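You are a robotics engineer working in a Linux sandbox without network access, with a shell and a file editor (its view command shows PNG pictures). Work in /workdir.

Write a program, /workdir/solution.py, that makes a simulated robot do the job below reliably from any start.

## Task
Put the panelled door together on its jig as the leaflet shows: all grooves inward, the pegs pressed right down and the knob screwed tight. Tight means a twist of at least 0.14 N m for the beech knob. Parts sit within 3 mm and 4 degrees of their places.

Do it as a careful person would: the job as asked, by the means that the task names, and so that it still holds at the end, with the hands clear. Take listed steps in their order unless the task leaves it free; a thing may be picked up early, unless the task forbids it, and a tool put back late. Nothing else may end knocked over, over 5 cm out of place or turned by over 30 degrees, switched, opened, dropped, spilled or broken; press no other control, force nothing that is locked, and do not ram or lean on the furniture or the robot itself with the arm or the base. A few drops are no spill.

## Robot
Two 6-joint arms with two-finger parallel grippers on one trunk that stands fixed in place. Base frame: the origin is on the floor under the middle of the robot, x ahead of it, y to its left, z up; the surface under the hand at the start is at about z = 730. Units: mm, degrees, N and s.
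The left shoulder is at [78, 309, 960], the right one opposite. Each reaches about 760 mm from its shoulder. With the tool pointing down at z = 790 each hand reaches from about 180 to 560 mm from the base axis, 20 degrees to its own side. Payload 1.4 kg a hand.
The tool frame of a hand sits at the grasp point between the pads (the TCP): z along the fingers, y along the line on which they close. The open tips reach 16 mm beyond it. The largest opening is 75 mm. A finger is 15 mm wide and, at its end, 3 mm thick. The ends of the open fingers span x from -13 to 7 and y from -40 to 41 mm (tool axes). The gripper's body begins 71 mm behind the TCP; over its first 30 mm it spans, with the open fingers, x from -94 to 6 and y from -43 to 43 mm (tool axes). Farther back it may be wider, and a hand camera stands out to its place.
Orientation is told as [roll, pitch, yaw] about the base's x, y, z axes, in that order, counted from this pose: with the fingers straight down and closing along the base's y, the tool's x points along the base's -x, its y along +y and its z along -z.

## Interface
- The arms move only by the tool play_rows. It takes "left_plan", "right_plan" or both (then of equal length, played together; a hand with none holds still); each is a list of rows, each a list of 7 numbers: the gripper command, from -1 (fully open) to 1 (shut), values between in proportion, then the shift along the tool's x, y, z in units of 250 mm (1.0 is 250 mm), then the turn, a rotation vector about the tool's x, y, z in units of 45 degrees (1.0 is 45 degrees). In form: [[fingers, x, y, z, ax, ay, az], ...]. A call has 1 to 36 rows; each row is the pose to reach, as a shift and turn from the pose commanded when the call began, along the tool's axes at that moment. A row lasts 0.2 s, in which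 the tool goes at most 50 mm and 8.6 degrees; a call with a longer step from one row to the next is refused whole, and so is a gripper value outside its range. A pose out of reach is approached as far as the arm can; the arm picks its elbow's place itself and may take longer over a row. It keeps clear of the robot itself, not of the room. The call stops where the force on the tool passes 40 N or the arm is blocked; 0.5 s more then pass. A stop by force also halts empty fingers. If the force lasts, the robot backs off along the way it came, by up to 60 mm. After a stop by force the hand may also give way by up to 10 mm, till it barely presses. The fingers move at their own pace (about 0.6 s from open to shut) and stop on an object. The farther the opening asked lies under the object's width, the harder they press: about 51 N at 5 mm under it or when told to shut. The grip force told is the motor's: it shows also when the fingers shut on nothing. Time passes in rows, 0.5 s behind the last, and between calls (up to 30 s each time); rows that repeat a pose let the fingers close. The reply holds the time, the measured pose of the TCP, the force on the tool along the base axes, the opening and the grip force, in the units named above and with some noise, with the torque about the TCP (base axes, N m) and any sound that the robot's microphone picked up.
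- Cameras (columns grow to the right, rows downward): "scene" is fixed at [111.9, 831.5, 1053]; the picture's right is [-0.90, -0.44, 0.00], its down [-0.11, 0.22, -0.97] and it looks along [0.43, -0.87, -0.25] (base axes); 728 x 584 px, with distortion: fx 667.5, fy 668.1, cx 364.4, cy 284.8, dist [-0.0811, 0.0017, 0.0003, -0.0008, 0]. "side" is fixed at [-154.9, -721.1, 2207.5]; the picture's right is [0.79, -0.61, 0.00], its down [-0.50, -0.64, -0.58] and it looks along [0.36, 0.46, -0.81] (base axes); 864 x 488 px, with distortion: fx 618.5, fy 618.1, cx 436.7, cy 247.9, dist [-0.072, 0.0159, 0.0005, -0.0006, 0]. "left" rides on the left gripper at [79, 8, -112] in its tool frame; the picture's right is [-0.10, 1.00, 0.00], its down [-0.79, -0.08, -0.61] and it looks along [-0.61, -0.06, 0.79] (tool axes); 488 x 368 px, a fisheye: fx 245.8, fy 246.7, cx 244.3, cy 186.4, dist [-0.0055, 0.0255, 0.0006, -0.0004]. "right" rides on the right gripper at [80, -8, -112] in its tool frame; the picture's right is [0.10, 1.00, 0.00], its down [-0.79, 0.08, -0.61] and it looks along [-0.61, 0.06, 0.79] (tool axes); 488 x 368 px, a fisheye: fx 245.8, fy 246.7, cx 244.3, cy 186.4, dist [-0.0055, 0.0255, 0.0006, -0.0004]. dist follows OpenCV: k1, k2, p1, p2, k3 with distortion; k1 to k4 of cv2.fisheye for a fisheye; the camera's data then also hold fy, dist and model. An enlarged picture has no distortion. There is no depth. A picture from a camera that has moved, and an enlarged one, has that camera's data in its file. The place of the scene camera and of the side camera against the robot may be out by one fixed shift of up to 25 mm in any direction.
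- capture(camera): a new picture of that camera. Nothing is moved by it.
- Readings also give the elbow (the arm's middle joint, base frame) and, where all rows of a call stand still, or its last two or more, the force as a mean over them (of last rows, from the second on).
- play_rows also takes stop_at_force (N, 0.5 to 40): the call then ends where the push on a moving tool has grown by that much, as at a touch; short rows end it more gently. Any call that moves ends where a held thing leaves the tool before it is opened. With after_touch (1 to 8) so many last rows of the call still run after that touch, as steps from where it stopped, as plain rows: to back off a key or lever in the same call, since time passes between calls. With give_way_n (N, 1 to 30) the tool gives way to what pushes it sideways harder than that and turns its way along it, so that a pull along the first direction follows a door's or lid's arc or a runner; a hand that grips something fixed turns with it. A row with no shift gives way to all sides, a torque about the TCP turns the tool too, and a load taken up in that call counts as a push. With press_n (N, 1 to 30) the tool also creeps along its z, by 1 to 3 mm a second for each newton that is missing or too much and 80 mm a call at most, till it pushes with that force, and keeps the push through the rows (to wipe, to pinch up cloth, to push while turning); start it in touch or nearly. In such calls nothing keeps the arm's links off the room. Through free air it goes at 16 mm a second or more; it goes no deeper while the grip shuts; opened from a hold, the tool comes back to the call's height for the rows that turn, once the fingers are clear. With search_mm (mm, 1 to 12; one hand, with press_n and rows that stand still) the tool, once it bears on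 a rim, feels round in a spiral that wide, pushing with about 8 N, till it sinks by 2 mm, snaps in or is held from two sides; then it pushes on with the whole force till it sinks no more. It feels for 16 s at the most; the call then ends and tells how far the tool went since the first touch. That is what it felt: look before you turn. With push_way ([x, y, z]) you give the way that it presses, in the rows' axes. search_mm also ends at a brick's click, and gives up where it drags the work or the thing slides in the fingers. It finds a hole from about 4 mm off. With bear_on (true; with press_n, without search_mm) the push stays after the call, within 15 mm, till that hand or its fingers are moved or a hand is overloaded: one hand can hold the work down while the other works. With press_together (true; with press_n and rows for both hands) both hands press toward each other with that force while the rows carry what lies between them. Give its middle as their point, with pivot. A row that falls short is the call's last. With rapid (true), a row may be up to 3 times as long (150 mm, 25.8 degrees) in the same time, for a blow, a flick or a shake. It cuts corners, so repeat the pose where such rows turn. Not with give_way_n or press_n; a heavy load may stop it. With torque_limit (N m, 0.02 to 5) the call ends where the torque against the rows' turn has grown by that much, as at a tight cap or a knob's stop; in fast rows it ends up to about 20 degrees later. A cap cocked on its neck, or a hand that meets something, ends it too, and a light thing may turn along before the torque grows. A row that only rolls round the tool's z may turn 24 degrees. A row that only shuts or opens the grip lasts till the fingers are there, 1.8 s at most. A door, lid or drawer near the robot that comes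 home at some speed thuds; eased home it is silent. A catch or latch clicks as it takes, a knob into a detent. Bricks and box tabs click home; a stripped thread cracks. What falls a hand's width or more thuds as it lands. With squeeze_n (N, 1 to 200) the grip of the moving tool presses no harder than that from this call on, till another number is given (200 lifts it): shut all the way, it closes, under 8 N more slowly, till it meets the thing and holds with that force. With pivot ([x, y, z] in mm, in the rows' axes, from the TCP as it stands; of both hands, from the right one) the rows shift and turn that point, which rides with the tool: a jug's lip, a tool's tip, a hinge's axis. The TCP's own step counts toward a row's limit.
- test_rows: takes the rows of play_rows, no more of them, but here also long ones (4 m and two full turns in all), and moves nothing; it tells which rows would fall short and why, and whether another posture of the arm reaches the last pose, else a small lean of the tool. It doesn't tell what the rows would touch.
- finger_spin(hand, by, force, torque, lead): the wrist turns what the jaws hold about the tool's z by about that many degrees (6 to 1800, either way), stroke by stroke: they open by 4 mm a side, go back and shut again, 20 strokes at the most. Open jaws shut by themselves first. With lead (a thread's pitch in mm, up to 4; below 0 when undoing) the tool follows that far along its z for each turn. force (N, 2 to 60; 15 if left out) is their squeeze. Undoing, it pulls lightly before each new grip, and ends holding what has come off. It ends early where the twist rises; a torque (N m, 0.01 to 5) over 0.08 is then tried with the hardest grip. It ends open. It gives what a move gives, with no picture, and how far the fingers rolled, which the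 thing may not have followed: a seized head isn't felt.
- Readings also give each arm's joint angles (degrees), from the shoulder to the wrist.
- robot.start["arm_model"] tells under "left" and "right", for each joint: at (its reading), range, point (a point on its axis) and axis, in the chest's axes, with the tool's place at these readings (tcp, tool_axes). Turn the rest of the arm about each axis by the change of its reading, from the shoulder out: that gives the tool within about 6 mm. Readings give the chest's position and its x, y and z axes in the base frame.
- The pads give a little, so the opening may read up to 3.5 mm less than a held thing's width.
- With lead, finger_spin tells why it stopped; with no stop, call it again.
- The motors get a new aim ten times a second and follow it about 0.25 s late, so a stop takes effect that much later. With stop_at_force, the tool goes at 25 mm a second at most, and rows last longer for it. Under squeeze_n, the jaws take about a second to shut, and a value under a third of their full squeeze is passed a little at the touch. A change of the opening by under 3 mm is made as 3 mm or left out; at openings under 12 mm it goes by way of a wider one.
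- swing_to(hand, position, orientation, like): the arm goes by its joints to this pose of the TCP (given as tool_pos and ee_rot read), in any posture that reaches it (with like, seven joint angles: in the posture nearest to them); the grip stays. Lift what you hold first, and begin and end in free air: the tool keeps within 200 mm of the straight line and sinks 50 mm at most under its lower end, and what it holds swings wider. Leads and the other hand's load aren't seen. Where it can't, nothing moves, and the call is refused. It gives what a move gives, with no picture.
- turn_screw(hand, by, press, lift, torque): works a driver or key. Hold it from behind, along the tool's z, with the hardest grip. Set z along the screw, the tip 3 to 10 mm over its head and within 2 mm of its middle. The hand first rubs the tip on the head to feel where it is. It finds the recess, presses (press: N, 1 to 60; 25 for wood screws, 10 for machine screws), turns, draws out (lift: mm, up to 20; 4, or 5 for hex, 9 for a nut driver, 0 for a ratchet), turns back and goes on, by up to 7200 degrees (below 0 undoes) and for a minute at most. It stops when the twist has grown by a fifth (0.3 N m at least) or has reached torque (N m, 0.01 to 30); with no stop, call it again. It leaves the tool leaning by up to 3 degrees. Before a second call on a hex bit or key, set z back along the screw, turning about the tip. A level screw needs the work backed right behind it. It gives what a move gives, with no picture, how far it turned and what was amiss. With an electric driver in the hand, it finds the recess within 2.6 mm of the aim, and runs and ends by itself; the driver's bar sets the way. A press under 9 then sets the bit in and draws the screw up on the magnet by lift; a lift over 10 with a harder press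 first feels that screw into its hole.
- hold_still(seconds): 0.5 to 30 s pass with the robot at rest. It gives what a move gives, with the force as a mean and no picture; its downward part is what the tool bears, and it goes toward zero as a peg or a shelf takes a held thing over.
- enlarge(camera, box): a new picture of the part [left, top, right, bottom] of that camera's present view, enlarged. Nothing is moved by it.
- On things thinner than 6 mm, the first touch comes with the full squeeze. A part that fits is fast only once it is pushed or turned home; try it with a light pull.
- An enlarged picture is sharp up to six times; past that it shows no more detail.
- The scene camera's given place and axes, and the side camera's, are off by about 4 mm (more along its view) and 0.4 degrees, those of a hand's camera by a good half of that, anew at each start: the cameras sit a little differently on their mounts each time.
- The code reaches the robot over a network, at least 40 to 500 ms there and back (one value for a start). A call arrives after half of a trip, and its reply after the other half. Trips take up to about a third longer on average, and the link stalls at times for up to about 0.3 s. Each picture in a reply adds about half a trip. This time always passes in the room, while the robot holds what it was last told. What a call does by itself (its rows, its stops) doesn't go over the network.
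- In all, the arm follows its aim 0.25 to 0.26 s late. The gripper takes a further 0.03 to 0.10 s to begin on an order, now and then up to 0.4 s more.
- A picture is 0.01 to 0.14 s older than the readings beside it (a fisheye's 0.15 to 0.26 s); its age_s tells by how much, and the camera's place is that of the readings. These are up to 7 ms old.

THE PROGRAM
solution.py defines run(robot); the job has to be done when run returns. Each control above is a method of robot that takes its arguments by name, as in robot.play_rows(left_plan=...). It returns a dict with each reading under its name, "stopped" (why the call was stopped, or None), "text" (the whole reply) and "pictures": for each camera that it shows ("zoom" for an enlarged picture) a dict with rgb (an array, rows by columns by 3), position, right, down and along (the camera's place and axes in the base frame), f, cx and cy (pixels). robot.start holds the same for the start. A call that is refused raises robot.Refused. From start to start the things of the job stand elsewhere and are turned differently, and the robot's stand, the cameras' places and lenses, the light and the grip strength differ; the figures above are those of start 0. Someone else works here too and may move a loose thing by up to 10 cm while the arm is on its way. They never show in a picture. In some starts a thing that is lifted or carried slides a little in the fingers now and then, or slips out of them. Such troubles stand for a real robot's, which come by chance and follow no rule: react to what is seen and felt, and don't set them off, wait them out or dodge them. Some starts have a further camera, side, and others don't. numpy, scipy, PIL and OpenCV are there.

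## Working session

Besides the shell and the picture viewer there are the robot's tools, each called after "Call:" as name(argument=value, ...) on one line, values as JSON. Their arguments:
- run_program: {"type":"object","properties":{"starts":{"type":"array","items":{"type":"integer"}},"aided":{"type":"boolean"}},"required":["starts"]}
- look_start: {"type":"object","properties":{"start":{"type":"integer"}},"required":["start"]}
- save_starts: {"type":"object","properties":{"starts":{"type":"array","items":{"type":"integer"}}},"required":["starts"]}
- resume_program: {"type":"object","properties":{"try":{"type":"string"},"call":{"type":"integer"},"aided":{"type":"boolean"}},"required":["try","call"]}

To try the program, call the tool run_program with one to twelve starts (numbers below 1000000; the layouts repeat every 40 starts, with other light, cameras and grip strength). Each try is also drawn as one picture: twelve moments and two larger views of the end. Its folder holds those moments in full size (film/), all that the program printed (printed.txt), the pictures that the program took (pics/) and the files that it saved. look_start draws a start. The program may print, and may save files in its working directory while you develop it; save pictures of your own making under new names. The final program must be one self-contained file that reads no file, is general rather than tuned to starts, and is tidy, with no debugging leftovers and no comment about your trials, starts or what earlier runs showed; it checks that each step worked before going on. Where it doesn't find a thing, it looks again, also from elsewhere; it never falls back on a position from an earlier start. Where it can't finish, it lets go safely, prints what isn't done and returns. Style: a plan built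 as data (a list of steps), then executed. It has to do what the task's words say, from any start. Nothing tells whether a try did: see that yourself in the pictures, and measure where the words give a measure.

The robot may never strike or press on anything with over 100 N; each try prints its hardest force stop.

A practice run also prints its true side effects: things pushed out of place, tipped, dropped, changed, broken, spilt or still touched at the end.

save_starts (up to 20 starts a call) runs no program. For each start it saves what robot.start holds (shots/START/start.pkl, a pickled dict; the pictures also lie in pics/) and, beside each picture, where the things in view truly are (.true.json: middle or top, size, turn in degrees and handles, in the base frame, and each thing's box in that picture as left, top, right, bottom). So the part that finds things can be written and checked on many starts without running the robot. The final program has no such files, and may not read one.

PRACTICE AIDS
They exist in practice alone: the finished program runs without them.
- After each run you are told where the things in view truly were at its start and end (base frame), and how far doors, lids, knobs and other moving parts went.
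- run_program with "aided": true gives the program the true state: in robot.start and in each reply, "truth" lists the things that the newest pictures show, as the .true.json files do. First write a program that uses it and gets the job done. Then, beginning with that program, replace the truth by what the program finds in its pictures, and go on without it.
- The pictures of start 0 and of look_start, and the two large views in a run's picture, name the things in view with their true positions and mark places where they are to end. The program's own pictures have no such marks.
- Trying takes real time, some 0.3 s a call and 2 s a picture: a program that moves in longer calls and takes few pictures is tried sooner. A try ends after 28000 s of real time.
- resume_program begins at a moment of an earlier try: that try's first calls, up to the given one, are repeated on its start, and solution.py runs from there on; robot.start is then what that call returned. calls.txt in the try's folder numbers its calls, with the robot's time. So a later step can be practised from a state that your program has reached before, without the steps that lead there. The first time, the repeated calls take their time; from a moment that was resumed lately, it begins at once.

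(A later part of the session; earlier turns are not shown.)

Call:
run_program(starts=[253,276,272], aided=true)

```text
start 253: the program ran to its end; ended at 649 s after 166 calls; force stops 0; side effects: none; picture: runs/052_start253/film.png
truly, at the start (base frame, mm): knob stile middle [482.0, 5.0, 766.0], turned -90.0 degrees; end rail middle [397.0, 227.0, 760.0], turned -90.0 degrees; end rail middle [397.0, 367.0, 760.0], turned -90.0 degrees; middle rail middle [397.0, 297.0, 760.0], turned -90.0 degrees; long muntin middle [259.0, 295.0, 760.0], turned -90.0 degrees; short muntin middle [197.0, 275.0, 760.0], turned -90.0 degrees; long panel middle [463.0, -280.0, 759.0], turned -90.0 degrees; short panel middle [287.0, -227.0, 759.0], turned -90.0 degrees; long panel middle [376.0, -280.0, 759.0], turned -90.0 degrees; short panel middle [287.0, -344.0, 759.0], turned -90.0 degrees; walnut peg middle [207.0, -200.0, 769.0], turned -90.0 degrees; walnut peg middle [207.0, -238.0, 769.0], turned -90.0 degrees; walnut peg middle [207.0, -276.0, 769.0], turned -90.0 degrees; walnut peg middle [207.0, -314.0, 769.0], turned -90.0 degrees; beech knob middle [207.0, -367.0, 765.0], turned -90.0 degrees; door jig board middle [335.0, 5.0, 747.0], turned -90.0 degrees
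truly, at the end (base frame, mm): knob stile middle [482.0, 5.0, 766.0], turned -90.0 degrees; end rail middle [397.0, 227.0, 760.0], turned -90.0 degrees; end rail middle [397.0, 367.0, 760.0], turned -90.0 degrees; middle rail middle [397.0, 297.0, 760.0], turned -90.0 degrees; long muntin middle [259.0, 295.0, 760.0], turned -90.0 degrees; short muntin middle [197.0, 275.0, 760.0], turned -90.0 degrees; long panel middle [463.0, -280.0, 759.0], turned -90.0 degrees; short panel middle [287.0, -227.0, 759.0], turned -90.0 degrees; long panel middle [376.0, -280.0, 759.0], turned -90.0 degrees; short panel middle [287.0, -344.0, 759.0], turned -90.0 degrees; walnut peg middle [275.0, 5.0, 767.0], turned 23.0 degrees; walnut peg middle [207.0, -238.0, 769.0], turned -90.0 degrees; walnut peg middle [207.0, -276.0, 769.0], turned -90.0 degrees; walnut peg middle [207.0, -314.0, 769.0], turned -90.0 degrees; beech knob middle [220.0, -65.0, 764.0], turned 1.0 degrees; hinge stile middle [404.0, 5.0, 760.0], turned -90.0 degrees
[30 120s]  found fallen peg (-40.8 -29.5 0.0|0.0 0.0 141.2) (-41, -29, 5, 90)
[65 235s]  ends peg (-30.0 -0.5 0.0|0.0 0.0 -0.9) (-30, -1, 17, 0)
[81 293s]  found fallen peg (-91.9 41.6 0.0|0.0 0.0 89.9) (-92, 42, 5, 90)
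[102 377s]  ends peg (-59.7 0.1 0.0|0.0 0.0 0.4) (-60, 0, 17, 0)
[166 648s] T the knob was not found [(-115, -70, 14, 173)]
[166 648s] TROUBLE the knob was not found
real 600 s 0@0 1@6

start 276: the program ran to its end; ended at 650 s after 163 calls; force stops 0; side effects: none; picture: runs/052_start276/film.png
truly, at the start (base frame, mm): knob stile middle [482.0, 105.0, 766.0], turned -90.0 degrees; end rail middle [397.0, 327.0, 760.0], turned -90.0 degrees; end rail middle [397.0, 467.0, 760.0], turned -90.0 degrees; middle rail middle [397.0, 397.0, 760.0], turned -90.0 degrees; long muntin middle [259.0, 395.0, 760.0], turned -90.0 degrees; short muntin middle [197.0, 375.0, 760.0], turned -90.0 degrees; long panel middle [463.0, -180.0, 759.0], turned -90.0 degrees; short panel middle [287.0, -127.0, 759.0], turned -90.0 degrees; long panel middle [376.0, -180.0, 759.0], turned -90.0 degrees; short panel middle [287.0, -244.0, 759.0], turned -90.0 degrees; walnut peg middle [207.0, -100.0, 769.0], turned -90.0 degrees; walnut peg middle [207.0, -138.0, 769.0], turned -90.0 degrees; walnut peg middle [207.0, -176.0, 769.0], turned -90.0 degrees; walnut peg middle [207.0, -214.0, 769.0], turned -90.0 degrees; beech knob middle [207.0, -267.0, 765.0], turned -90.0 degrees; hinge stile middle [404.0, 105.0, 760.0], turned -90.0 degrees
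truly, at the end (base frame, mm): knob stile middle [482.0, 105.0, 766.0], turned -90.0 degrees; end rail middle [397.0, 327.0, 760.0], turned -90.0 degrees; end rail middle [397.0, 467.0, 760.0], turned -90.0 degrees; middle rail middle [397.0, 397.0, 760.0], turned -90.0 degrees; long muntin middle [259.0, 395.0, 760.0], turned -90.0 degrees; short muntin middle [197.0, 375.0, 760.0], turned -90.0 degrees; long panel middle [463.0, -180.0, 759.0], turned -90.0 degrees; short panel middle [287.0, -127.0, 759.0], turned -90.0 degrees; long panel middle [376.0, -180.0, 759.0], turned -90.0 degrees; short panel middle [287.0, -244.0, 759.0], turned -90.0 degrees; walnut peg middle [336.0, 105.0, 767.0], turned 50.0 degrees; walnut peg middle [207.0, -138.0, 769.0], turned -90.0 degrees; walnut peg middle [207.0, -176.0, 769.0], turned -90.0 degrees; walnut peg middle [207.0, -214.0, 769.0], turned -90.0 degrees; beech knob middle [271.0, 152.0, 764.0], turned 72.0 degrees; hinge stile middle [404.0, 105.0, 760.0], turned -90.0 degrees
[31 138s]  found fallen peg (-15.7 102.8 0.0|0.0 0.0 63.6) (-15, 103, 5, 90)
[50 217s]  ends peg (-0.1 -0.2 0.0|0.0 0.0 -1.7) (0, 0, 17, 0)
[65 266s]  found fallen peg (16.8 106.9 0.0|0.0 0.0 14.9) (17, 107, 5, 90)
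[100 382s]  ends peg (1.1 0.3 0.0|0.0 0.0 1.5) (1, 0, 17, 0)
[163 650s] T the knob was not found [(-64, 47, 14, 173)]
[163 650s] TROUBLE the knob was not found
real 600 s 0@0 1@0

start 272: the program ran to its end; ended at 643 s after 153 calls; force stops 0; side effects: none; picture: runs/052_start272/film.png
truly, at the start (base frame, mm): knob stile middle [632.0, 5.0, 766.0], turned -90.0 degrees; end rail middle [547.0, 227.0, 760.0], turned -90.0 degrees; end rail middle [547.0, 367.0, 760.0], turned -90.0 degrees; middle rail middle [547.0, 297.0, 760.0], turned -90.0 degrees; long muntin middle [409.0, 295.0, 760.0], turned -90.0 degrees; short muntin middle [347.0, 275.0, 760.0], turned -90.0 degrees; long panel middle [613.0, -280.0, 759.0], turned -90.0 degrees; short panel middle [437.0, -227.0, 759.0], turned -90.0 degrees; long panel middle [526.0, -280.0, 759.0], turned -90.0 degrees; short panel middle [437.0, -344.0, 759.0], turned -90.0 degrees; walnut peg middle [357.0, -200.0, 769.0], turned -90.0 degrees; walnut peg middle [357.0, -238.0, 769.0], turned -90.0 degrees; walnut peg middle [357.0, -276.0, 769.0], turned -90.0 degrees; walnut peg middle [357.0, -314.0, 769.0], turned -90.0 degrees; beech knob middle [357.0, -367.0, 765.0], turned -90.0 degrees
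truly, at the end (base frame, mm): knob stile middle [632.0, 5.0, 766.0], turned -90.0 degrees; end rail middle [547.0, 227.0, 760.0], turned -90.0 degrees; end rail middle [547.0, 367.0, 760.0], turned -90.0 degrees; middle rail middle [547.0, 297.0, 760.0], turned -90.0 degrees; long muntin middle [409.0, 295.0, 760.0], turned -90.0 degrees; short muntin middle [347.0, 275.0, 760.0], turned -90.0 degrees; long panel middle [613.0, -280.0, 759.0], turned -90.0 degrees; short panel middle [437.0, -227.0, 759.0], turned -90.0 degrees; long panel middle [526.0, -280.0, 759.0], turned -90.0 degrees; short panel middle [437.0, -344.0, 759.0], turned -90.0 degrees; walnut peg middle [486.0, 7.0, 767.0], turned -21.0 degrees; walnut peg middle [357.0, -238.0, 769.0], turned -90.0 degrees; walnut peg middle [357.0, -276.0, 769.0], turned -90.0 degrees; walnut peg middle [357.0, -314.0, 769.0], turned -90.0 degrees; beech knob middle [417.0, -23.0, 764.0], turned -22.0 degrees; hinge stile middle [554.0, 5.0, 760.0], turned -90.0 degrees
[31 140s]  found fallen peg (-76.1 55.6 0.0|0.0 0.0 162.5) (-76, 55, 5, 90)
[53 222s]  ends peg (-90.0 55.7 0.0|0.0 0.0 0.4) (-90, 55, 17, 0)
[71 292s]  found fallen peg (-8.6 -1.0 0.0|0.0 0.0 145.6) (-9, -1, 5, 90)
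[94 379s]  ends peg (2.5 1.8 0.0|0.0 0.0 -0.7) (1, 2, 17, 0)
[153 642s] T the knob was not found [(-68, -28, 14, 173)]
[153 642s] TROUBLE the knob was not found
real 552 s 0@0 1@0
```

```bash
cd /workdir; ls; wc -l dev/src/*.py; cat solution.py; ls runs | tail -5
```

```text
dev
pics
runs
shots
solution.py
start0
   144 dev/src/1_geometry.py
   152 dev/src/2_shapes.py
   312 dev/src/3_vision.py
   470 dev/src/4_filter.py
   302 dev/src/5_arm.py
   225 dev/src/6_grasp.py
   663 dev/src/7_job.py
    39 dev/src/8_plan.py
  2307 total
import sys;sys.path.insert(0,'/workdir/dev')
from drops import *
def run(robot):
    r=tap(robot,0);job=Job(r);rng=np.random.default_rng(int(robot.start['left_tool_pos'][0]*10));use_tumble(box=(-130,20,-130,130))
    with contextlib.suppress(NameError): truly(r,'peg')
    try:
        for p in PLAN[:2]: job.attempt(*p)
        snap(job)
        peg=[t for t in job.world.things if t.kind=='peg'][0];knob=job.part('knob')
        for t in (peg,peg,knob,peg): trial(r,job,t,None,rng)
    except Trouble as e: say('TROUBLE',e)
    finally: snap(job);finish()
050_start276
051_start253
052_start253
052_start272
052_start276
```

```bash
cd /workdir; cat dev/src/7_job.py
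```

```text
# ------------------------------------------------------------------ the job

KIT = ["knob stile", "middle rail", "end rail", "end rail", "long muntin", "short muntin",
       "long panel", "long panel", "short panel", "short panel", "knob"]
SPIN_GRIP, LIGHT_GRIP = 15, 6
SEATED, TIGHT = 0.08, 0.24    # N m on the knob; tight is the 0.14 that is asked for, and a margin for the reading
# Ever stronger efforts to slide a part that sticks: how far the aim leads it, and by how many mm and degrees it is wagged.
WAGS = [(10, 0, 0), (12, 2, 0.5), (14, 3, 1.5), (16, 4, 2), (18, 5, 3), (22, 6, 3)]
# Where a peg or the knob is tapped down, around the seat as it was seen, till it drops in.
TAPS = 2 * [np.zeros((4, 3)), ring(1.2, 0, 6), ring(2.3, 0, 8)]
# Rounds of looks for lost parts: the spots' x and y, the camera's distance, and the hand's yaws by preference.
SEARCH = [((0,), (305, 100, -100, -305), 325, (90, -90, 0)), ((-100, 100), (330, 110, -110, -330), 290, (0, 45, -45))]
TRIES = 8


def tipped(T, lean, ahead=21.6):
    """A panel's pose T, tipped forward on its leading edge: so the hand that holds it leans away from the robot."""
    edge = pose((T[0, 3] + ahead, 0, 0))
    return edge @ pose(turn=(0, lean, 0)) @ inv(edge) @ T


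def offset(thing, back=0.0):
    """How far a part's middle, or its point so far back toward the robot, is from where it belongs."""
    turn = wrap(yaw_of(thing.T) - yaw_of(thing.goal), 180)
    return thing.T[:2, 3] - thing.goal[:2, 3] - (0, back * math.sin(turn * RAD))


def looks_for(thing):
    """Where to look for a lost thing, the likeliest spots first: spot, the camera's distance and the hand's yaws."""
    last = thing.T[:2, 3]
    looks = [(last, 260, (90, -90, 0)), (last, 260, (0, 45, -45))] if thing.trail else []
    for xs, ys, distance, yaws in SEARCH:
        looks += [(spot, distance, yaws) for spot in sorted(itertools.product(xs, ys), key=lambda spot: math.dist(spot, last))]
    return looks


def misplaced(thing):
    return np.linalg.norm(offset(thing)) > 3 or abs(wrap(yaw_of(thing.T) - yaw_of(thing.goal), thing.shape.period)) > 4


class Job:
    def __init__(self, robot):
        self.robot, self.world = robot, World()
        self.arms = [Arm(robot, self.world, name) for name in ("left", "right")]
        self.worker, (self.arms[1].other, self.arms[0].other) = self.arms[0], self.arms
        hinge = self.world.add_thing("hinge stile", flat(69, 0, 90), 1)
        hinge.goal, hinge.fixed = hinge.T, True
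        for kind in KIT:
            self.world.add_thing(kind, flat(0, 300), 0).lost = True

    def use(self, arm):
        """Give this arm the board for itself."""
        for other in self.arms:
            other.idle = other is not arm
            if other.idle:
                other.park()
        self.worker = arm
        return arm

    def inspect(self, point, distance, yaws=(0, 90, -90), pitch=5):
        """Look at a point with whichever hand sees it best. Tells whether one does."""
        _, T, arm = cheapest([(*arm.viewpoint(np.asarray(point, float), distance, yaws, pitch), arm) for arm in self.arms])
        if T is not None:
            self.use(arm).travel(T)
            arm.look()
        return T is not None

    def find_jig(self):
        world = self.world
        views = {name: View(picture) for name, picture in self.robot.start["pictures"].items()}
        for arm in self.arms:
            views[arm.name].hide_gripper(arm.mount.T, arm.gap)
        world.find_board(views.values())
        for arm in self.arms:
            look = [views[arm.name]] if arm.command is None else arm.shoot()
            for y in (100, 0, 200, None):
                if world.first_fit(arm, look):
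                    break
                T = None if y is None else arm.viewpoint(np.array([30, y * arm.side, 0]), 370, (0, 45, -45))[1]
                if T is None:
                    raise Trouble("the jig was not found")
                self.use(arm).travel(T)
                look = arm.shoot()
        for x, y in PEG_RACK:
            world.add_thing("peg", flat(x, y, 0, 2), 0.7)

    def search(self):
        """Look over the board till every part is found, beginning where a lost one was last."""
        for thing in filter(Thing.tumbled, self.world.things):
            self.search_turned(thing)
        lost = [thing for thing in self.world.things if thing.lost]
        views = []
        for spot, distance, yaws in looks_for(lost[0]) if lost else ():
            if lost and self.inspect((*spot, 10), distance, yaws):
                views += self.worker.views
                self.world.find_lost(views[-2:], len(views) > (1 if len(lost) < 3 else 4))
                lost = [thing for thing in self.world.things if thing.lost]
        if lost:
            raise Trouble("not found: " + ", ".join(thing.kind for thing in lost))

    def search_turned(self, thing):
        """Search for a peg or the knob. The looks are slanted, so that a peg differs from a hole, and each find gets more of them."""
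        for spot, distance, yaws in looks_for(thing):
            if thing.lost and self.inspect((*spot, 10), distance - 30, yaws, -12):
                first = self.worker.views
                for yaws in ((0, -45), (45, 90), (-90, -45)) if self.world.find_turned(thing, first) else ():
                    if thing.lost and self.inspect(thing.T[:3, 3], 200, yaws, -12):
                        self.world.find_turned(thing, first + self.worker.views)
        if thing.lost:
            raise Trouble(f"the {thing.kind} was not found")

    # -- taking and laying down

    def pick(self, grasp):
        """Take a thing with this grasp and lift it clear. Tells whether it is in the hand."""
        arm, thing, world = self.use(grasp.arm), grasp.thing, self.world
        _, planned, gap = grasp.pick_cost(thing.T, arm.obstacles(thing))
        turn, back = inv(thing.T) @ planned, grasp.rise * planned[:3, 2]
        arm.set_gap(gap)
        arm.travel(moved(grasp.tool(planned), *back))
        fit = arm.look()[thing]
        if thing.shape.period == 360 and not thing.lost:
            world.check_ends(thing, arm.views)
        if fit.poor and not thing.lost:
            thing.lost, thing.trail = True, [thing.T]
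            thing.misses.append((arm, grasp.tilt))
        if thing.lost or np.abs(thing.T @ turn - planned)[:2].dot((40, 40, 0, 1)).max() > 8:
            return False
        tool = grasp.tool(thing.T @ turn)
        arm.settle(tool, 1.2, lead=arm.line(arm.pose(), moved(tool, *(0.1 * back)), 6))
        arm.set_gap(0, squeeze_n=grasp.squeeze)
        if not -4.5 < arm.gap - grasp.width < 2:
            arm.set_gap(gap)
            arm.slide(moved(tool, *back))
            world.disturb(thing, 5)
            thing.misses.append((arm, grasp.tilt))
            return False
        world.attach(thing, arm, turn)
        off, across = inv(grasp.hold @ thing.T), grasp.hold[:3, 1]    # the pads centre the thing and square it
        off = pose(off[:3, 3] - across * (off[:3, 3] @ across), across * (turn_of(off) @ across))
        thing.T, arm.load, arm.grasp = inv(off @ grasp.hold), thing, grasp
        world.blur(thing.index, (0.4, 0.4, 0.3, 0.6, 0.6, 0.5))
        arm.slide(moved(tool, *back))
        return True

    def push(self, thing, point, way):
        """Push a lying thing with shut fingers along the line through point, by way or a little less. Tells whether a hand can."""
        _, arm, touch = plan_push(self.arms, thing, point, way)
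        if arm is None:
            return False
        world, was, length, along = self.world, thing.T, np.linalg.norm(way), unit(way)
        aim_is = "home" if along[0] > 0.9 or not thing.fixed else "aside"
        behind, touch = moved(touch, *(-6 * along)), moved(touch, *(arm.lag[aim_is] * along))
        self.use(arm).set_gap(0, squeeze_n=200)
        arm.travel(moved(behind, z=22))
        arm.look()
        if thing.lost or np.linalg.norm(thing.T[:2, 3] - was[:2, 3]) > 3:
            return True
        arm.settle(behind, tries=1, lead=arm.line(arm.pose(), moved(behind, z=3), 6))
        tip, gone, aim = (2.5, 0, 10), 0.0, length - 1.5
        for _ in range(6):
            T = moved(touch, *(aim * along))
            arm.play(arm.trembling(arm.line(arm.pose(), T, 2.5) + [arm.aim(T)] * 3, 1.0))
            gone = max(gone, (apply(arm.pose(), tip) - apply(touch, tip))[:2] @ along)
            if gone > length - 0.6:
                break
            aim += min(0.8 * (length - gone), 3)
        T, spot = moved(was, *(gone * along)), apply(inv(was), (*point, 0))
        if thing.fixed:
            self.stir(0.3 if aim_is == "home" else 0.4 + length / 6)
            world.found_at(thing, T, 1.5 if aim_is == "home" else 1.5 + length / 4)
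        else:
            world.found_at(thing, resting(thing.shape, T, world.solids(thing)), 5)
        back = moved(arm.pose(), *(-6 * along))
        arm.follow(arm.line(arm.pose(), back, 2) + arm.line(back, moved(back, *(-3 * along), 26), 6))
        arm.look()
        if thing.fixed:
            behind = (apply(T, spot) - apply(thing.T, spot))[:2] @ along
            arm.lag[aim_is] = np.clip(arm.lag[aim_is] + 0.7 * behind, 0 if aim_is == "home" else -3, 3)
        return True

    def check_load(self, grasp, *details):
        """Look how the thing sits in the fingers. If it doesn't fit well as it was, search wider, and from a slip in each way."""
        arm, load, world = grasp.arm, grasp.thing, self.world
        arm.views = arm.shoot(details)
        before, held = world.save(), load.T
        results = [(0, before)]
        slips = [(1.5, size * grasp.slip[:, way]) for way in (0, 4, 5, 2) for size in (3.5, -3.5)]
        for spread, slip in [(spread, np.zeros(6)) for spread in (1, 4, 8)] + slips:
            load.shift(slip)
            world.blur(load.index, grasp.slip * spread)
            fit, D = world.take_in(arm, arm.views)[load], inv(held) @ load.T
            if spread == 1 and (fit.share > 0.85 and fit.worst > 0.5 or fit.count < 25):
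                return
            if fit.share > 0.45 and (spread == 1 or fit.hits > 18):
                far = np.linalg.norm(np.linalg.solve(grasp.slip, np.r_[D[:3, 3], turn_of(D)]))
                results.append((spread / 100 + far / 100 - max(fit.share, 0.6) - fit.worst / 10, world.save()))
            world.restore(before)
            if fit.share > 0.9 and fit.worst > 0.7:
                break
        world.restore(cheapest(results)[1])

    def check_swivel(self, grasp):
        """A peg that doesn't show where it should has swivelled between the pads: try it at all angles."""
        peg, held, trials = grasp.thing, grasp.thing.T, []
        if self.world.agreement(grasp.arm.views, peg).share < 0.6:
            for angle, slid in itertools.product(range(-40, 41, 4), (-2, 0, 2)):
                peg.T = pose(PAD, (0, angle, 0)) @ pose(-PAD) @ moved(held, z=slid)
                trials.append((abs(angle) / 10 - self.world.agreement(grasp.arm.views, peg).score, peg.T))
            peg.T = cheapest(trials + [(-10, held)])[1]
            grasp.hold = inv(peg.T)

    def bring(self, grasp, T):
        """Carry the load over T, clear of the parts around it, and lower it till it is almost down. Tells whether it got there."""
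        arm, load, high, low = grasp.arm, grasp.thing, moved(T, z=15), moved(T, z=2)
        arm.travel(arm.holding(high))
        for _ in range(3):
            self.check_load(grasp)
            if np.linalg.norm((load.pose() - high)[:2, 3]) > 2:
                arm.settle(arm.holding(high), tries=1)
            arm.settle(arm.holding(low), tries=1)
            self.check_load(grasp)
            if np.linalg.norm((load.pose() - low)[:3, 3]) < 4.5:
                return True
            arm.slide(moved(arm.pose(), z=13))
        return False

    def release(self, grasp, room=20.0):
        """Let go of the load, which lies on something, draw the hand up and look at it."""
        arm, thing = grasp.arm, grasp.thing
        arm.play([arm.q - SETTLING_BIAS] * 2)
        T = thing.pose()
        arm.set_gap(min(75, grasp.width + room), squeeze_n=200)
        arm.load = None
        self.world.found_at(thing, flat(*T[:2, 3], yaw_of(T)) if T[2, 3] < 7 else resting(thing.shape, T, self.world.solids()))
        arm.slide(moved(arm.pose(), z=grasp.rise), 4)
        return arm.look()[thing]

    def put_down(self, grasp, T):
        arm = grasp.arm
        T = (grasp.strain([T], arm.obstacles(), grasp.gap)[1] or [T])[0]
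        self.bring(grasp, T)
        arm.play(arm.shaken(arm.aim(arm.holding(T), (0, 0, -2))))
        self.release(grasp)

    def take(self, thing, stations):
        """Get the thing into a hand that can bring it through the stations. Gives the grasp, and the stations turned to suit."""
        kind = thing.kind
        for _ in range(8):
            if thing.hand is not None:
                grasp = thing.hand.grasp
                cost, turned = grasp.work_cost(stations, grasp.arm.obstacles())
                if cost < math.inf:
                    return grasp, turned
                self.lay_aside(grasp)
            if thing.lost:
                self.search()
            if thing.kind != kind:
                raise Trouble(f"the {kind} does not lie as it did")
            cost, grasp, via = plan_grasp(self.arms, thing, stations)
            if cost == math.inf:
                way = plan_shove(self.arms, thing) if ease_of_taking(self.arms, thing, thing.T) > 15 else None
                if way is None or not self.push(thing, thing.T[:2, 3], way):
                    raise Trouble(f"no hand can take the {thing.kind} to its place")
            elif self.pick(grasp):
                self.check_load(grasp)
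                if via is not None:
                    self.put_down(grasp, via)
        raise Trouble(f"the {thing.kind} could not be taken")

    def spare_places(self, thing):
        """Free places outside the work area, the nearest first."""
        here = thing.pose()
        places = [T for T in free_places(self.arms[0], thing, self.arms[0].obstacles(thing)) if not in_the_way(thing, T)]
        return sorted(places, key=lambda T: np.linalg.norm(T[:2, 3] - here[:2, 3]) + abs(wrap(yaw_of(T) - yaw_of(here), 180)))

    def lay_aside(self, grasp):
        """Lay the load down at a free place, or else on what is under it."""
        thing, things = grasp.thing, grasp.arm.obstacles()
        places = (T for limit in (6, 20) for T in self.spare_places(thing) if grasp.strain([T], things, grasp.gap)[0] < limit)
        self.put_down(grasp, next(places, resting(thing.shape, thing.pose(), self.world.solids())))

    def clear_way(self):
        """Find what is lost, and take loose parts out of the work area."""
        self.search()
        for thing in self.world.things:
            if thing.kind in KIT and thing.goal is None and in_the_way(thing, thing.pose()):
                self.lay_aside(self.take(thing, self.spare_places(thing)[:1])[0])
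< truncated lines 290-361 >
...self.world.things if t.kind.endswith(kind)]
        free = [t for t in alike if t.goal is not None and np.abs(t.goal - goal)[:2, 3].max() < 20] or [t for t in alike if t.goal is None]
        thing = min(free, key=lambda t: plan_grasp(self.arms, t, stations)[0]) if len(free) > 1 else free[0]
        thing.goal = goal
        return thing

    def way_in(self, thing, entry, let_go, rails):
        """Where a part is set down and where it is let go: in line with the rails that it meets, and clear of their ends."""
        x, y = thing.goal[:2, 3]
        met = np.array([offset(rail, TENON_SPOT) for rail in rails if abs(rail.goal[1, 3] - y) < thing.shape.length / 2 + 25] or [(0, 0)])
        aside = np.clip((met[:, 1].min() + met[:, 1].max()) / 2, -3, 3)
        start, end = moved(thing.goal, entry - x + min(0, met[:, 0].min() + 1), aside), moved(thing.goal, let_go - x, aside)
        if "panel" in thing.kind:
            grasps, things = Grasp.options(self.arms, thing), self.arms[0].obstacles(thing)
            picks = [min(grasp.pick_cost(thing.T, things)[0], 12) for grasp in grasps]
            start = cheapest([(lean / 2 + min(pick + g.work_cost([T, end], things)[0] for pick, g in zip(picks, grasps)), T)
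                              for lean in (0, 4, 8, 12) for T in [tipped(start, lean)]])[1]
        return [start, end]

    def slide_in(self, kind, goal, entry, let_go, tolerance=2.5):
        """Slide a part in along x from entry, once the rails are in line within the tolerance.

        It is let go at let_go, and pushed on with the fingertips if that is short of the goal.
        """
        goal = flat(*goal)
        thing = self.choose(kind, goal, [moved(goal, x - goal[0, 3]) for x in (entry, let_go)])
        if not thing.fixed:
            if thing.hand is not None:
                self.lay_aside(thing.hand.grasp)
            self.clear_way()
            rails = [] if "rail" in kind else self.line_up_rails(tolerance)
            grasp, (start, end) = self.take(thing, self.way_in(thing, entry, let_go, rails))
            if not self.bring(grasp, start):
                raise Trouble(f"the {kind} does not come down at its place")
            held_home = let_go == goal[0, 3]
            try:
                if not self.feed(grasp, start, end, 8 if held_home else 1):
                    raise Trouble(f"the {kind} sticks")
            except Trouble:
                if thing.hand is None:
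                    thing.fixed = not thing.lost and thing.T[0, 3] > entry + 12
                else:
                    self.withdraw(grasp, start)
                raise
            self.release(grasp, 20 if held_home else 9)
            thing.fixed = True
        for _ in range(4):
            self.nudge(thing, 1.3, math.inf)
        if offset(thing)[0] < -3:
            raise Trouble(f"the {kind} does not go home")

    # -- pegs and knob

    def part(self, kind):
        return next(thing for thing in self.world.things if thing.kind.endswith(kind))

    def stand_up(self, thing):
        """Find a peg or the knob if it is lost, and stand it on its foot if it has fallen over."""
        for _ in range(4):
            if thing.lost:
                self.search()
            if not thing.shape.fallen:
                return
            if thing.hand is not None:
                self.lay_aside(thing.hand.grasp)
            grasp, (T,) = self.take(thing, [plan_righting(self.arms, thing)])
            arm = grasp.arm
            arm.travel(arm.holding(moved(T, z=8)))
            arm.settle(arm.holding(moved(T, z=4)), tries=1)
            arm.slide(arm.holding(moved(T, z=-1)), 1)
            arm.load = None
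            arm.set_gap(grasp.gap, squeeze_n=200)
            self.world.let_fall(thing, thing.pose())
            arm.slide(moved(arm.pose(), z=35), 4)
        raise Trouble(f"the {thing.kind} does not stay on its foot")

    def set_in(self, thing, stile, spot, mouth, depth):
        """Take a peg or the knob and tap it down on its seat, a spot on a stile, till it drops in by about that depth.

        A touch beside the seat tells its height in the fingers, and each landing corrects the next aim.
        Gives the grasp, and the tool's pose as a function of the load's height.
        """
        def seat(z, yaw=0.0):
            return flat(*apply(stile.T, (*spot, 0))[:2], yaw, z)

        trim, top = np.zeros(3), stile.shape.holes[0][2]

        def tool(z):
            return arm.holding(seat(z, yaw_of(over)))

        def tap(aside, high, low):
            arm.tap(*(moved(tool(z), *(aside + trim)) for z in (high, low)))
            miss = seat(0)[:2, 3] + aside[:2] - thing.pose()[:2, 3]
            trim[:2] = (trim[:2] + 0.6 * miss).clip(-4, 4)
            return thing.pose()[2, 3]

        self.stand_up(thing)
        for k, pattern in enumerate(TAPS):
            grasp, (over, _) = self.take(thing, [seat(mouth + 14), seat(mouth - depth)])
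            arm, level = grasp.arm, mouth
            beside = np.array([0, -np.sign(spot[0]) * (12 + 0.6 * grasp.width), 0])
            arm.travel(moved(tool(mouth + 14), *beside))
            self.stir(0.5)
            self.check_load(grasp)
            tap(beside, top + 12, top - 8)
            self.world.blur(thing.index, (0.3, 0, 1.5, 0, 0, 0))
            self.world.rests_at(thing, top - 0.5)
            self.check_load(grasp, seat(top)[:3, 3] + beside / 2)
            if k and thing.kind == "peg":
                self.check_swivel(grasp)
            arm.slide(moved(arm.pose(), z=mouth + 10 - top))
            for aside in pattern if arm.clearance(tool(mouth - depth), grasp.width, arm.obstacles()) > 0 else ():
                height = tap(aside, mouth + 12, mouth - depth)
                if height < min(level - 1.8, mouth - 2.8):
                    return grasp, tool
                level = height
        raise Trouble(f"the {thing.kind} does not find its seat")

    def press_peg(self, stile, hole):
        stile = self.part(stile)
        spot = stile.shape.holes[hole][:2]
        seat = flat(*apply(stile.T, (*spot, 0))[:2])
        peg = self.choose("peg", seat, [moved(seat, z=z) for z in (34, 14)])
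        if not peg.fixed:
            self.sink_peg(peg, stile, spot)
        for _ in range(3):
            if "snap" not in self.world.heard:
                self.press_top(peg)
        if "snap" not in self.world.heard or peg.T[2, 3] > PEG_HOME + 6:
            raise Trouble("the peg is not right down")

    def sink_peg(self, peg, stile, spot):
        """Work a peg down through the stile and the tenon, and press it as hard as the grip holds."""
        grasp, tool = self.set_in(peg, stile, spot, 20, 7)
        arm = grasp.arm
        closing = stile.kind == "knob stile"    # a push toward the fence keeps that stile's joints closed
        self.world.heard = ""
        for push, radius in ((4, 0), (10, 3), (16, 6), (24, 6)):
            heights = np.linspace(peg.pose()[2, 3] - 2, PEG_HOME - 1 - push / 4, 12)
            path = ring(radius, 0, 12, closing * push) * np.minimum(np.arange(1, 13) / 3, 1)[:, None]
            arm.follow([arm.aim(moved(tool(z), *p)) for z, p in zip(heights, path)])
            if not PEG_HOME + 6 < peg.pose()[2, 3] < 16:
                break
        if peg.pose()[2, 3] > PEG_HOME + 6:
            raise Trouble("the peg does not go down")
        arm.press(tool(peg.pose()[2, 3]), (5, 9, 13), closing)
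        arm.set_gap(grasp.gap, squeeze_n=200)
        arm.load = None
        self.world.put(peg, flat(*apply(stile.T, (*spot, 0))[:2], 0, PEG_HOME), (0.2, 0.2, 3, 0, 0, 0))
        peg.fixed = True
        arm.slide(moved(arm.pose(), z=grasp.rise + 3), 4)
        self.stir(0.7)
        fit = arm.look(apply(peg.T, (0, 0, 30)))[peg]
        if fit.count > 10 and fit.share < 0.15 and "snap" not in self.world.heard:
            peg.fixed, peg.lost, peg.trail = False, True, [peg.T]
            raise Trouble("the peg is not in its hole")

    def press_top(self, peg):
        """Press on the top of a peg with shut fingertips."""
        _, arm, T = plan_press(self.arms, peg)
        self.use(arm).set_gap(0, squeeze_n=200)
        was, trim = peg.T, np.zeros(3)
        if np.linalg.norm(arm.pose()[:3, 3] - T[:3, 3]) > 35 or np.linalg.norm(turn_of(inv(arm.pose()) @ T)) > 12:
            arm.travel(moved(T, z=16))
            arm.look(apply(peg.T, (0, 0, 30)))
            T = moved(T, *(peg.T - was)[:2, 3])
        for _ in range(5):
            arm.tap(moved(T, *trim[:2], 10), moved(T, *trim[:2], -6))
            miss = T[:3, 3] - arm.pose()[:3, 3]
            if np.linalg.norm(miss[:2]) < 1.5 and miss[2] < 4:
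                break
            trim += 0.6 * miss
        arm.press(arm.pose(), PRESSES)
        arm.slide(moved(T, z=14), 4)
        arm.look(apply(peg.T, (0, 0, 30)))

    def set_knob(self):
        stile, knob = self.part("knob stile"), self.part("knob")
        grasp, tool = self.set_in(knob, stile, (STUD, 0), 32, 9)
        arm = grasp.arm
        arm.play(arm.shaken(arm.aim(tool(25), (0, 0, -3))))
        if knob.pose()[2, 3] > 28:
            raise Trouble("the knob does not go on its stud")
        arm.play(arm.shaken(arm.aim(tool(26)), 4, 1.2))
        arm.set_gap(grasp.gap)
        arm.load, knob.fixed = None, True
        self.world.put(knob, flat(*apply(stile.T, (STUD, 0, 0))[:2], 0, 24), (0.2, 0.2, 0, 0, 0, 0))
        arm.slide(moved(arm.pose(), z=grasp.rise), 4)

    def on_knob(self, grasp, yaw):
        """The tool's pose around the knob on its stud."""
        return grasp.tool(flat(*apply(self.part("knob stile").T, (STUD, 0, 0))[:2], yaw, grasp.thing.T[2, 3]))

    def grip_knob(self, grasp, yaw, force, tolerance):
        """Look, come round the knob with open fingers, and shut them."""
        arm = grasp.arm
        self.stir(0.7)
        arm.look()
        T = self.on_knob(grasp, yaw)
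        if np.abs(arm.pose() - T)[:3, 3].max() > tolerance:
            arm.settle(T, tolerance, lead=arm.line(arm.pose(), moved(T, z=1), 6))
        arm.set_gap(0, squeeze_n=force)
        if abs(arm.gap - grasp.width + 1) > 3:
            raise Trouble("the knob is not on its stud")

    def turn_knob(self, grasp, yaws, lean=0, **options):
        """Turn the gripped knob through these yaws, leaning it so many N toward the fence and keeping its stile square."""
        x, y = np.clip(-0.6 * offset(self.part("knob stile")), -1.5, 1.5)
        grasp.arm.follow([grasp.arm.aim(self.on_knob(grasp, yaw), (x + lean, y, -1.5)) for yaw in yaws], **options)

    def screw_knob(self):
        """Spin the knob down in strokes with a light grip till it seats; then tighten it by small steps with a firmer one."""
        knob = self.part("knob")
        _, grasp, first, sweep, firm_from = plan_spin(self.arms, knob)
        arm, squeeze, yaw = self.use(grasp.arm), SPIN_GRIP, first
        arm.set_gap(grasp.gap)
        arm.travel(moved(self.on_knob(grasp, first), z=grasp.rise))
        for _ in range(4500 // sweep):
            firm = squeeze > SPIN_GRIP
            yaws = np.linspace(firm_from, firm_from - FIRM_STROKE, 13) if firm else np.linspace(first, first - sweep, 2 + sweep // 8)
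            if yaw != yaws[0]:
                arm.follow([arm.aim(self.on_knob(grasp, y)) for y in np.linspace(yaw, yaws[0], 2 + int(abs(yaw - yaws[0])) // 8)[1:]])
            self.grip_knob(grasp, yaws[0], squeeze, 2 if firm else 3.5)
            with contextlib.suppress(Stopped):
                if firm:
                    for y in itertools.takewhile(lambda _: arm.twist() < TIGHT, yaws[1:]):
                        self.turn_knob(grasp, [y], 2)
                else:
                    self.turn_knob(grasp, yaws[1:], torque_limit=SEATED)
            stopped, twist = arm.reply["stopped"], arm.twist()
            yaw = yaws[-1] + wrap(yaw_of(arm.pose() @ inv(grasp.hold)) - yaws[-1])
            if firm:
                arm.play([arm.q - SETTLING_BIAS])
            arm.set_gap(grasp.gap)
            if firm and twist >= TIGHT:
                print(f"The knob is tight: the wrist reads {twist:.2f} N m.")
                arm.slide(moved(arm.pose(), z=grasp.rise), 4)
                return
            knob.T = moved(knob.T, z=-min((yaws[0] - yaw) / 360, knob.T[2, 3] - 20))
            squeeze = min(max(squeeze + 7, 30), 51) if stopped or twist > SEATED else SPIN_GRIP
        raise Trouble("the knob does not get tight")

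    def square_door(self):
        """The twist may have racked the frame within the play of its pegs: push it shut and square."""
        stile = self.part("knob stile")
        for _ in range(6):
            self.stir(1.5)
            self.inspect(apply(stile.goal, (100, 0, 15)), 220)
            if not self.nudge(stile, 1.4, 1.2):
                break
        if misplaced(stile):
            raise Trouble("the door is not square")

    # -- beginning, mishaps and end

    def survey(self):
        """Look afresh at both ends of the door. Gives its parts."""
        parts = [thing for thing in self.world.things if thing.fixed and thing.goal is not None and not thing.shape.round]
        shut = offset(self.part("knob stile"))[0] if self.part("knob stile").fixed else -math.inf
        for thing in parts:
            self.world.found_at(thing, moved(thing.goal, max(offset(thing)[0], shut)))
        for y in (90, -90):
            self.inspect((-12, y, 15), 240)
        return parts

    def check_door(self):
        astray = [thing.kind for thing in self.survey() if misplaced(thing)]
        if astray:
            raise Trouble("not at their places: " + ", ".join(astray))

    def attempt(self, name, step, arguments):
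        """Do a step, beginning it again where it goes wrong."""
        for tried in range(TRIES):
            try:
                if tried:
                    self.free_hands()
                if tried and not any(arm.load for arm in self.arms) and self.part("middle rail").fixed:
                    self.survey()
                return step(self, **arguments)
            except (Trouble, self.robot.Refused) as trouble:
                if tried == TRIES - 1:
                    raise
                print(f"{name}: {trouble}. Trying again.")

    def free_hands(self):
        """Open and raise each hand that is down among the parts without a load."""
        for arm in self.arms:
            if arm.load is None and arm.pose()[2, 3] < 60:
                arm.resume()
                if arm.gap > 3:
                    arm.set_gap(arm.gap + 10)
                arm.slide(moved(arm.pose(), z=70 - arm.pose()[2, 3]), 4)

    def finish(self):
        """Lay down what is still held, and take the hands away."""
        for arm in self.arms:
            try:
                if arm.load is not None:
                    self.lay_aside(arm.grasp)
                self.free_hands()
                arm.park()
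            except (Trouble, self.robot.Refused) as trouble:
                print(f"The {arm.name} hand is not clear: {trouble}.")
```

```bash
cd /workdir; sed -n 286,364p dev/src/7_job.py; cat dev/src/8_plan.py
```

```text
        self.search()
        for thing in self.world.things:
            if thing.kind in KIT and thing.goal is None and in_the_way(thing, thing.pose()):
                self.lay_aside(self.take(thing, self.spare_places(thing)[:1])[0])

    # -- sliding parts together

    def stir(self, mm):
        """The parts of the door may have shifted."""
        for thing in self.world.things:
            if thing.goal is not None and thing.hand is None:
                self.world.disturb(thing, mm)

    def feed(self, grasp, start, end, beyond):
        """Slide the load along the board from start to end, wagging it where it sticks. Tells whether it got there.

        The grip is light, so the load stays flat however the soft wrist gives. The aim may lie so far beyond the end.
        """
        arm, load, hold = grasp.arm, grasp.thing, inv(grasp.thing.T)
        arm.play(arm.shaken(arm.aim(start @ hold, (0, 0, -2.5))))
        if not grasp.round:
            arm.set_gap(0, squeeze_n=LIGHT_GRIP)
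        level = moved(end, start[0, 3] - end[0, 3])
        stalls, trim, origin = 0, 0.0, (level @ hold)[0, 3]

        def aim(x, lead, y=0.0, yaw=0.0):
            T = moved(level, x + 0.5 * lead, y + trim) @ flat(0, 0, yaw)
            return arm.aim(tipped(T, np.clip(tilt_of(start) - x - lead, 0, tilt_of(start))) @ hold, (0.1 * lead, 0, -2))

        while stalls < len(WAGS):
            (lead, sway, turn), was, x = WAGS[stalls], load.pose()[0, 3], arm.pose()[0, 3] - origin
            lead = min(lead + 12 * (x > 15 and not stalls), end[0, 3] + beyond + 2 * stalls - was)
            phases = np.arange(16 if stalls else 6 + lead // 3) * math.pi / 4
            rows = [aim(x, lead * min(1, (k + 1) / (3 + lead / 4)), sway * math.sin(a), -turn * math.cos(a)) for k, a in enumerate(phases)]
            arm.play(arm.trembling(rows + [aim(x, lead)]))
            self.stir(0.4)
            self.check_load(grasp)
            if load.pose()[2, 3] > 5 + tilt_of(start) / 4:
                break
            if load.pose()[0, 3] > end[0, 3] - (1.0 if beyond > 5 else 4.0):
                return True
            stalls = 0 if load.pose()[0, 3] > was + 3 else stalls + 1
            trim = np.clip(trim + 0.6 * (start[1, 3] - load.pose()[1, 3]), -3, 3)
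        return False

    def withdraw(self, grasp, start):
        """Slide the load back out of the door and let it lie there."""
        arm = grasp.arm
        for pull in (0.5, 1.5, 3):
            T = arm.holding(moved(start, -3))
            arm.play(arm.trembling([arm.aim(U, (-pull, 0, -1.5)) for U in blend(arm.pose(), T, 4 + rows_between(arm.pose(), T, 3, 2))]))
            self.stir(1.5)
            self.check_load(grasp)
            if grasp.thing.pose()[0, 3] < start[0, 3] + 1:
                break
        self.release(grasp, 12)

    def nudge(self, thing, short, aside, back=0.0):
        """Push a part of the door if it is so far short of home, or its point so far back is so far aside. Tells whether it did."""
        x, y = offset(thing, back)
        point = thing.goal[:2, 3] + (x - back, y)
        return (x < -short and self.push(thing, point, np.array([-x, 0.0]))
                or abs(y) > aside and self.push(thing, point, np.array([0.0, -y])))

    def line_up_rails(self, tolerance):
        """Push the rails home and their free tenons into line, where other parts have moved them."""
        rails = [thing for thing in self.world.things if "rail" in thing.kind and thing.fixed]
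        for _ in range(7):
            rails.sort(key=lambda rail: -abs(offset(rail, TENON_SPOT)[1]))
            if not any(self.nudge(rail, 3, tolerance, TENON_SPOT) for rail in rails):
                break
        return rails

    def choose(self, kind, goal, stations):
        """The part that is meant for this goal: of those not yet used, the easiest to bring there."""
        alike = [t for t in self.world.things if t.kind.endswith(kind)]
        free = [t for t in alike if t.goal is not None and np.abs(t.goal - goal)[:2, 3].max() < 20] or [t for t in alike if t.goal is None]
        thing = min(free, key=lambda t: plan_grasp(self.arms, t, stations)[0]) if len(free) > 1 else free[0]
        thing.goal = goal


# ------------------------------------------------------------------ the plan

# Each step: what it does, the method, and the method's arguments. Goals are (x, y, yaw) on the board.
PLAN = [
    ("finding the jig", Job.find_jig, {}),
    ("finding the parts", Job.search, {}),
    ("right end rail", Job.slide_in, dict(kind="end rail", goal=(-11.5, -140, 0), entry=-43, let_go=-11.5)),
    ("middle rail", Job.slide_in, dict(kind="middle rail", goal=(-11.5, 26, 0), entry=-43, let_go=-11.5)),
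    ("left end rail", Job.slide_in, dict(kind="end rail", goal=(-11.5, 140, 180), entry=-43, let_go=-11.5)),
    ("first short panel", Job.slide_in, dict(kind="short panel", goal=(27, 82, 90), entry=-106, let_go=9)),
    ("first long panel", Job.slide_in, dict(kind="long panel", goal=(27, -56, 90), entry=-106, let_go=9)),
    ("long muntin", Job.slide_in, dict(kind="long muntin", goal=(-11.5, -56, 90), entry=-93, let_go=-30)),
    ("short muntin", Job.slide_in, dict(kind="short muntin", goal=(-11.5, 82, 90), entry=-93, let_go=-30)),
    ("second short panel", Job.slide_in, dict(kind="short panel", goal=(-50, 82, 90), entry=-106, let_go=-68)),
    ("second long panel", Job.slide_in, dict(kind="long panel", goal=(-50, -56, 90), entry=-106, let_go=-68)),
    ("knob stile", Job.slide_in, dict(kind="knob stile", goal=(-92.5, 0, 90), entry=-124, let_go=-92.5, tolerance=1.0)),
    ("left peg of the knob stile", Job.press_peg, dict(stile="knob stile", hole=1)),
    ("left peg of the hinge stile", Job.press_peg, dict(stile="hinge stile", hole=1)),
    ("right peg of the knob stile", Job.press_peg, dict(stile="knob stile", hole=0)),
    ("right peg of the hinge stile", Job.press_peg, dict(stile="hinge stile", hole=0)),
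    ("knob on its stud", Job.set_knob, {}),
    ("knob screwed tight", Job.screw_knob, {}),
    ("squaring the door", Job.square_door, {}),
    ("check of the door", Job.check_door, {}),
]


def run(robot):
    job, todo = Job(robot), list(PLAN)
    try:
        while todo:
            job.attempt(*todo[0])
            todo.pop(0)
        print("The door is put together.")
    except (Trouble, robot.Refused) as trouble:
        print(f"Stopped: {trouble}. Not done: {'; '.join(name for name, _, _ in todo)}.")
    job.finish()
```

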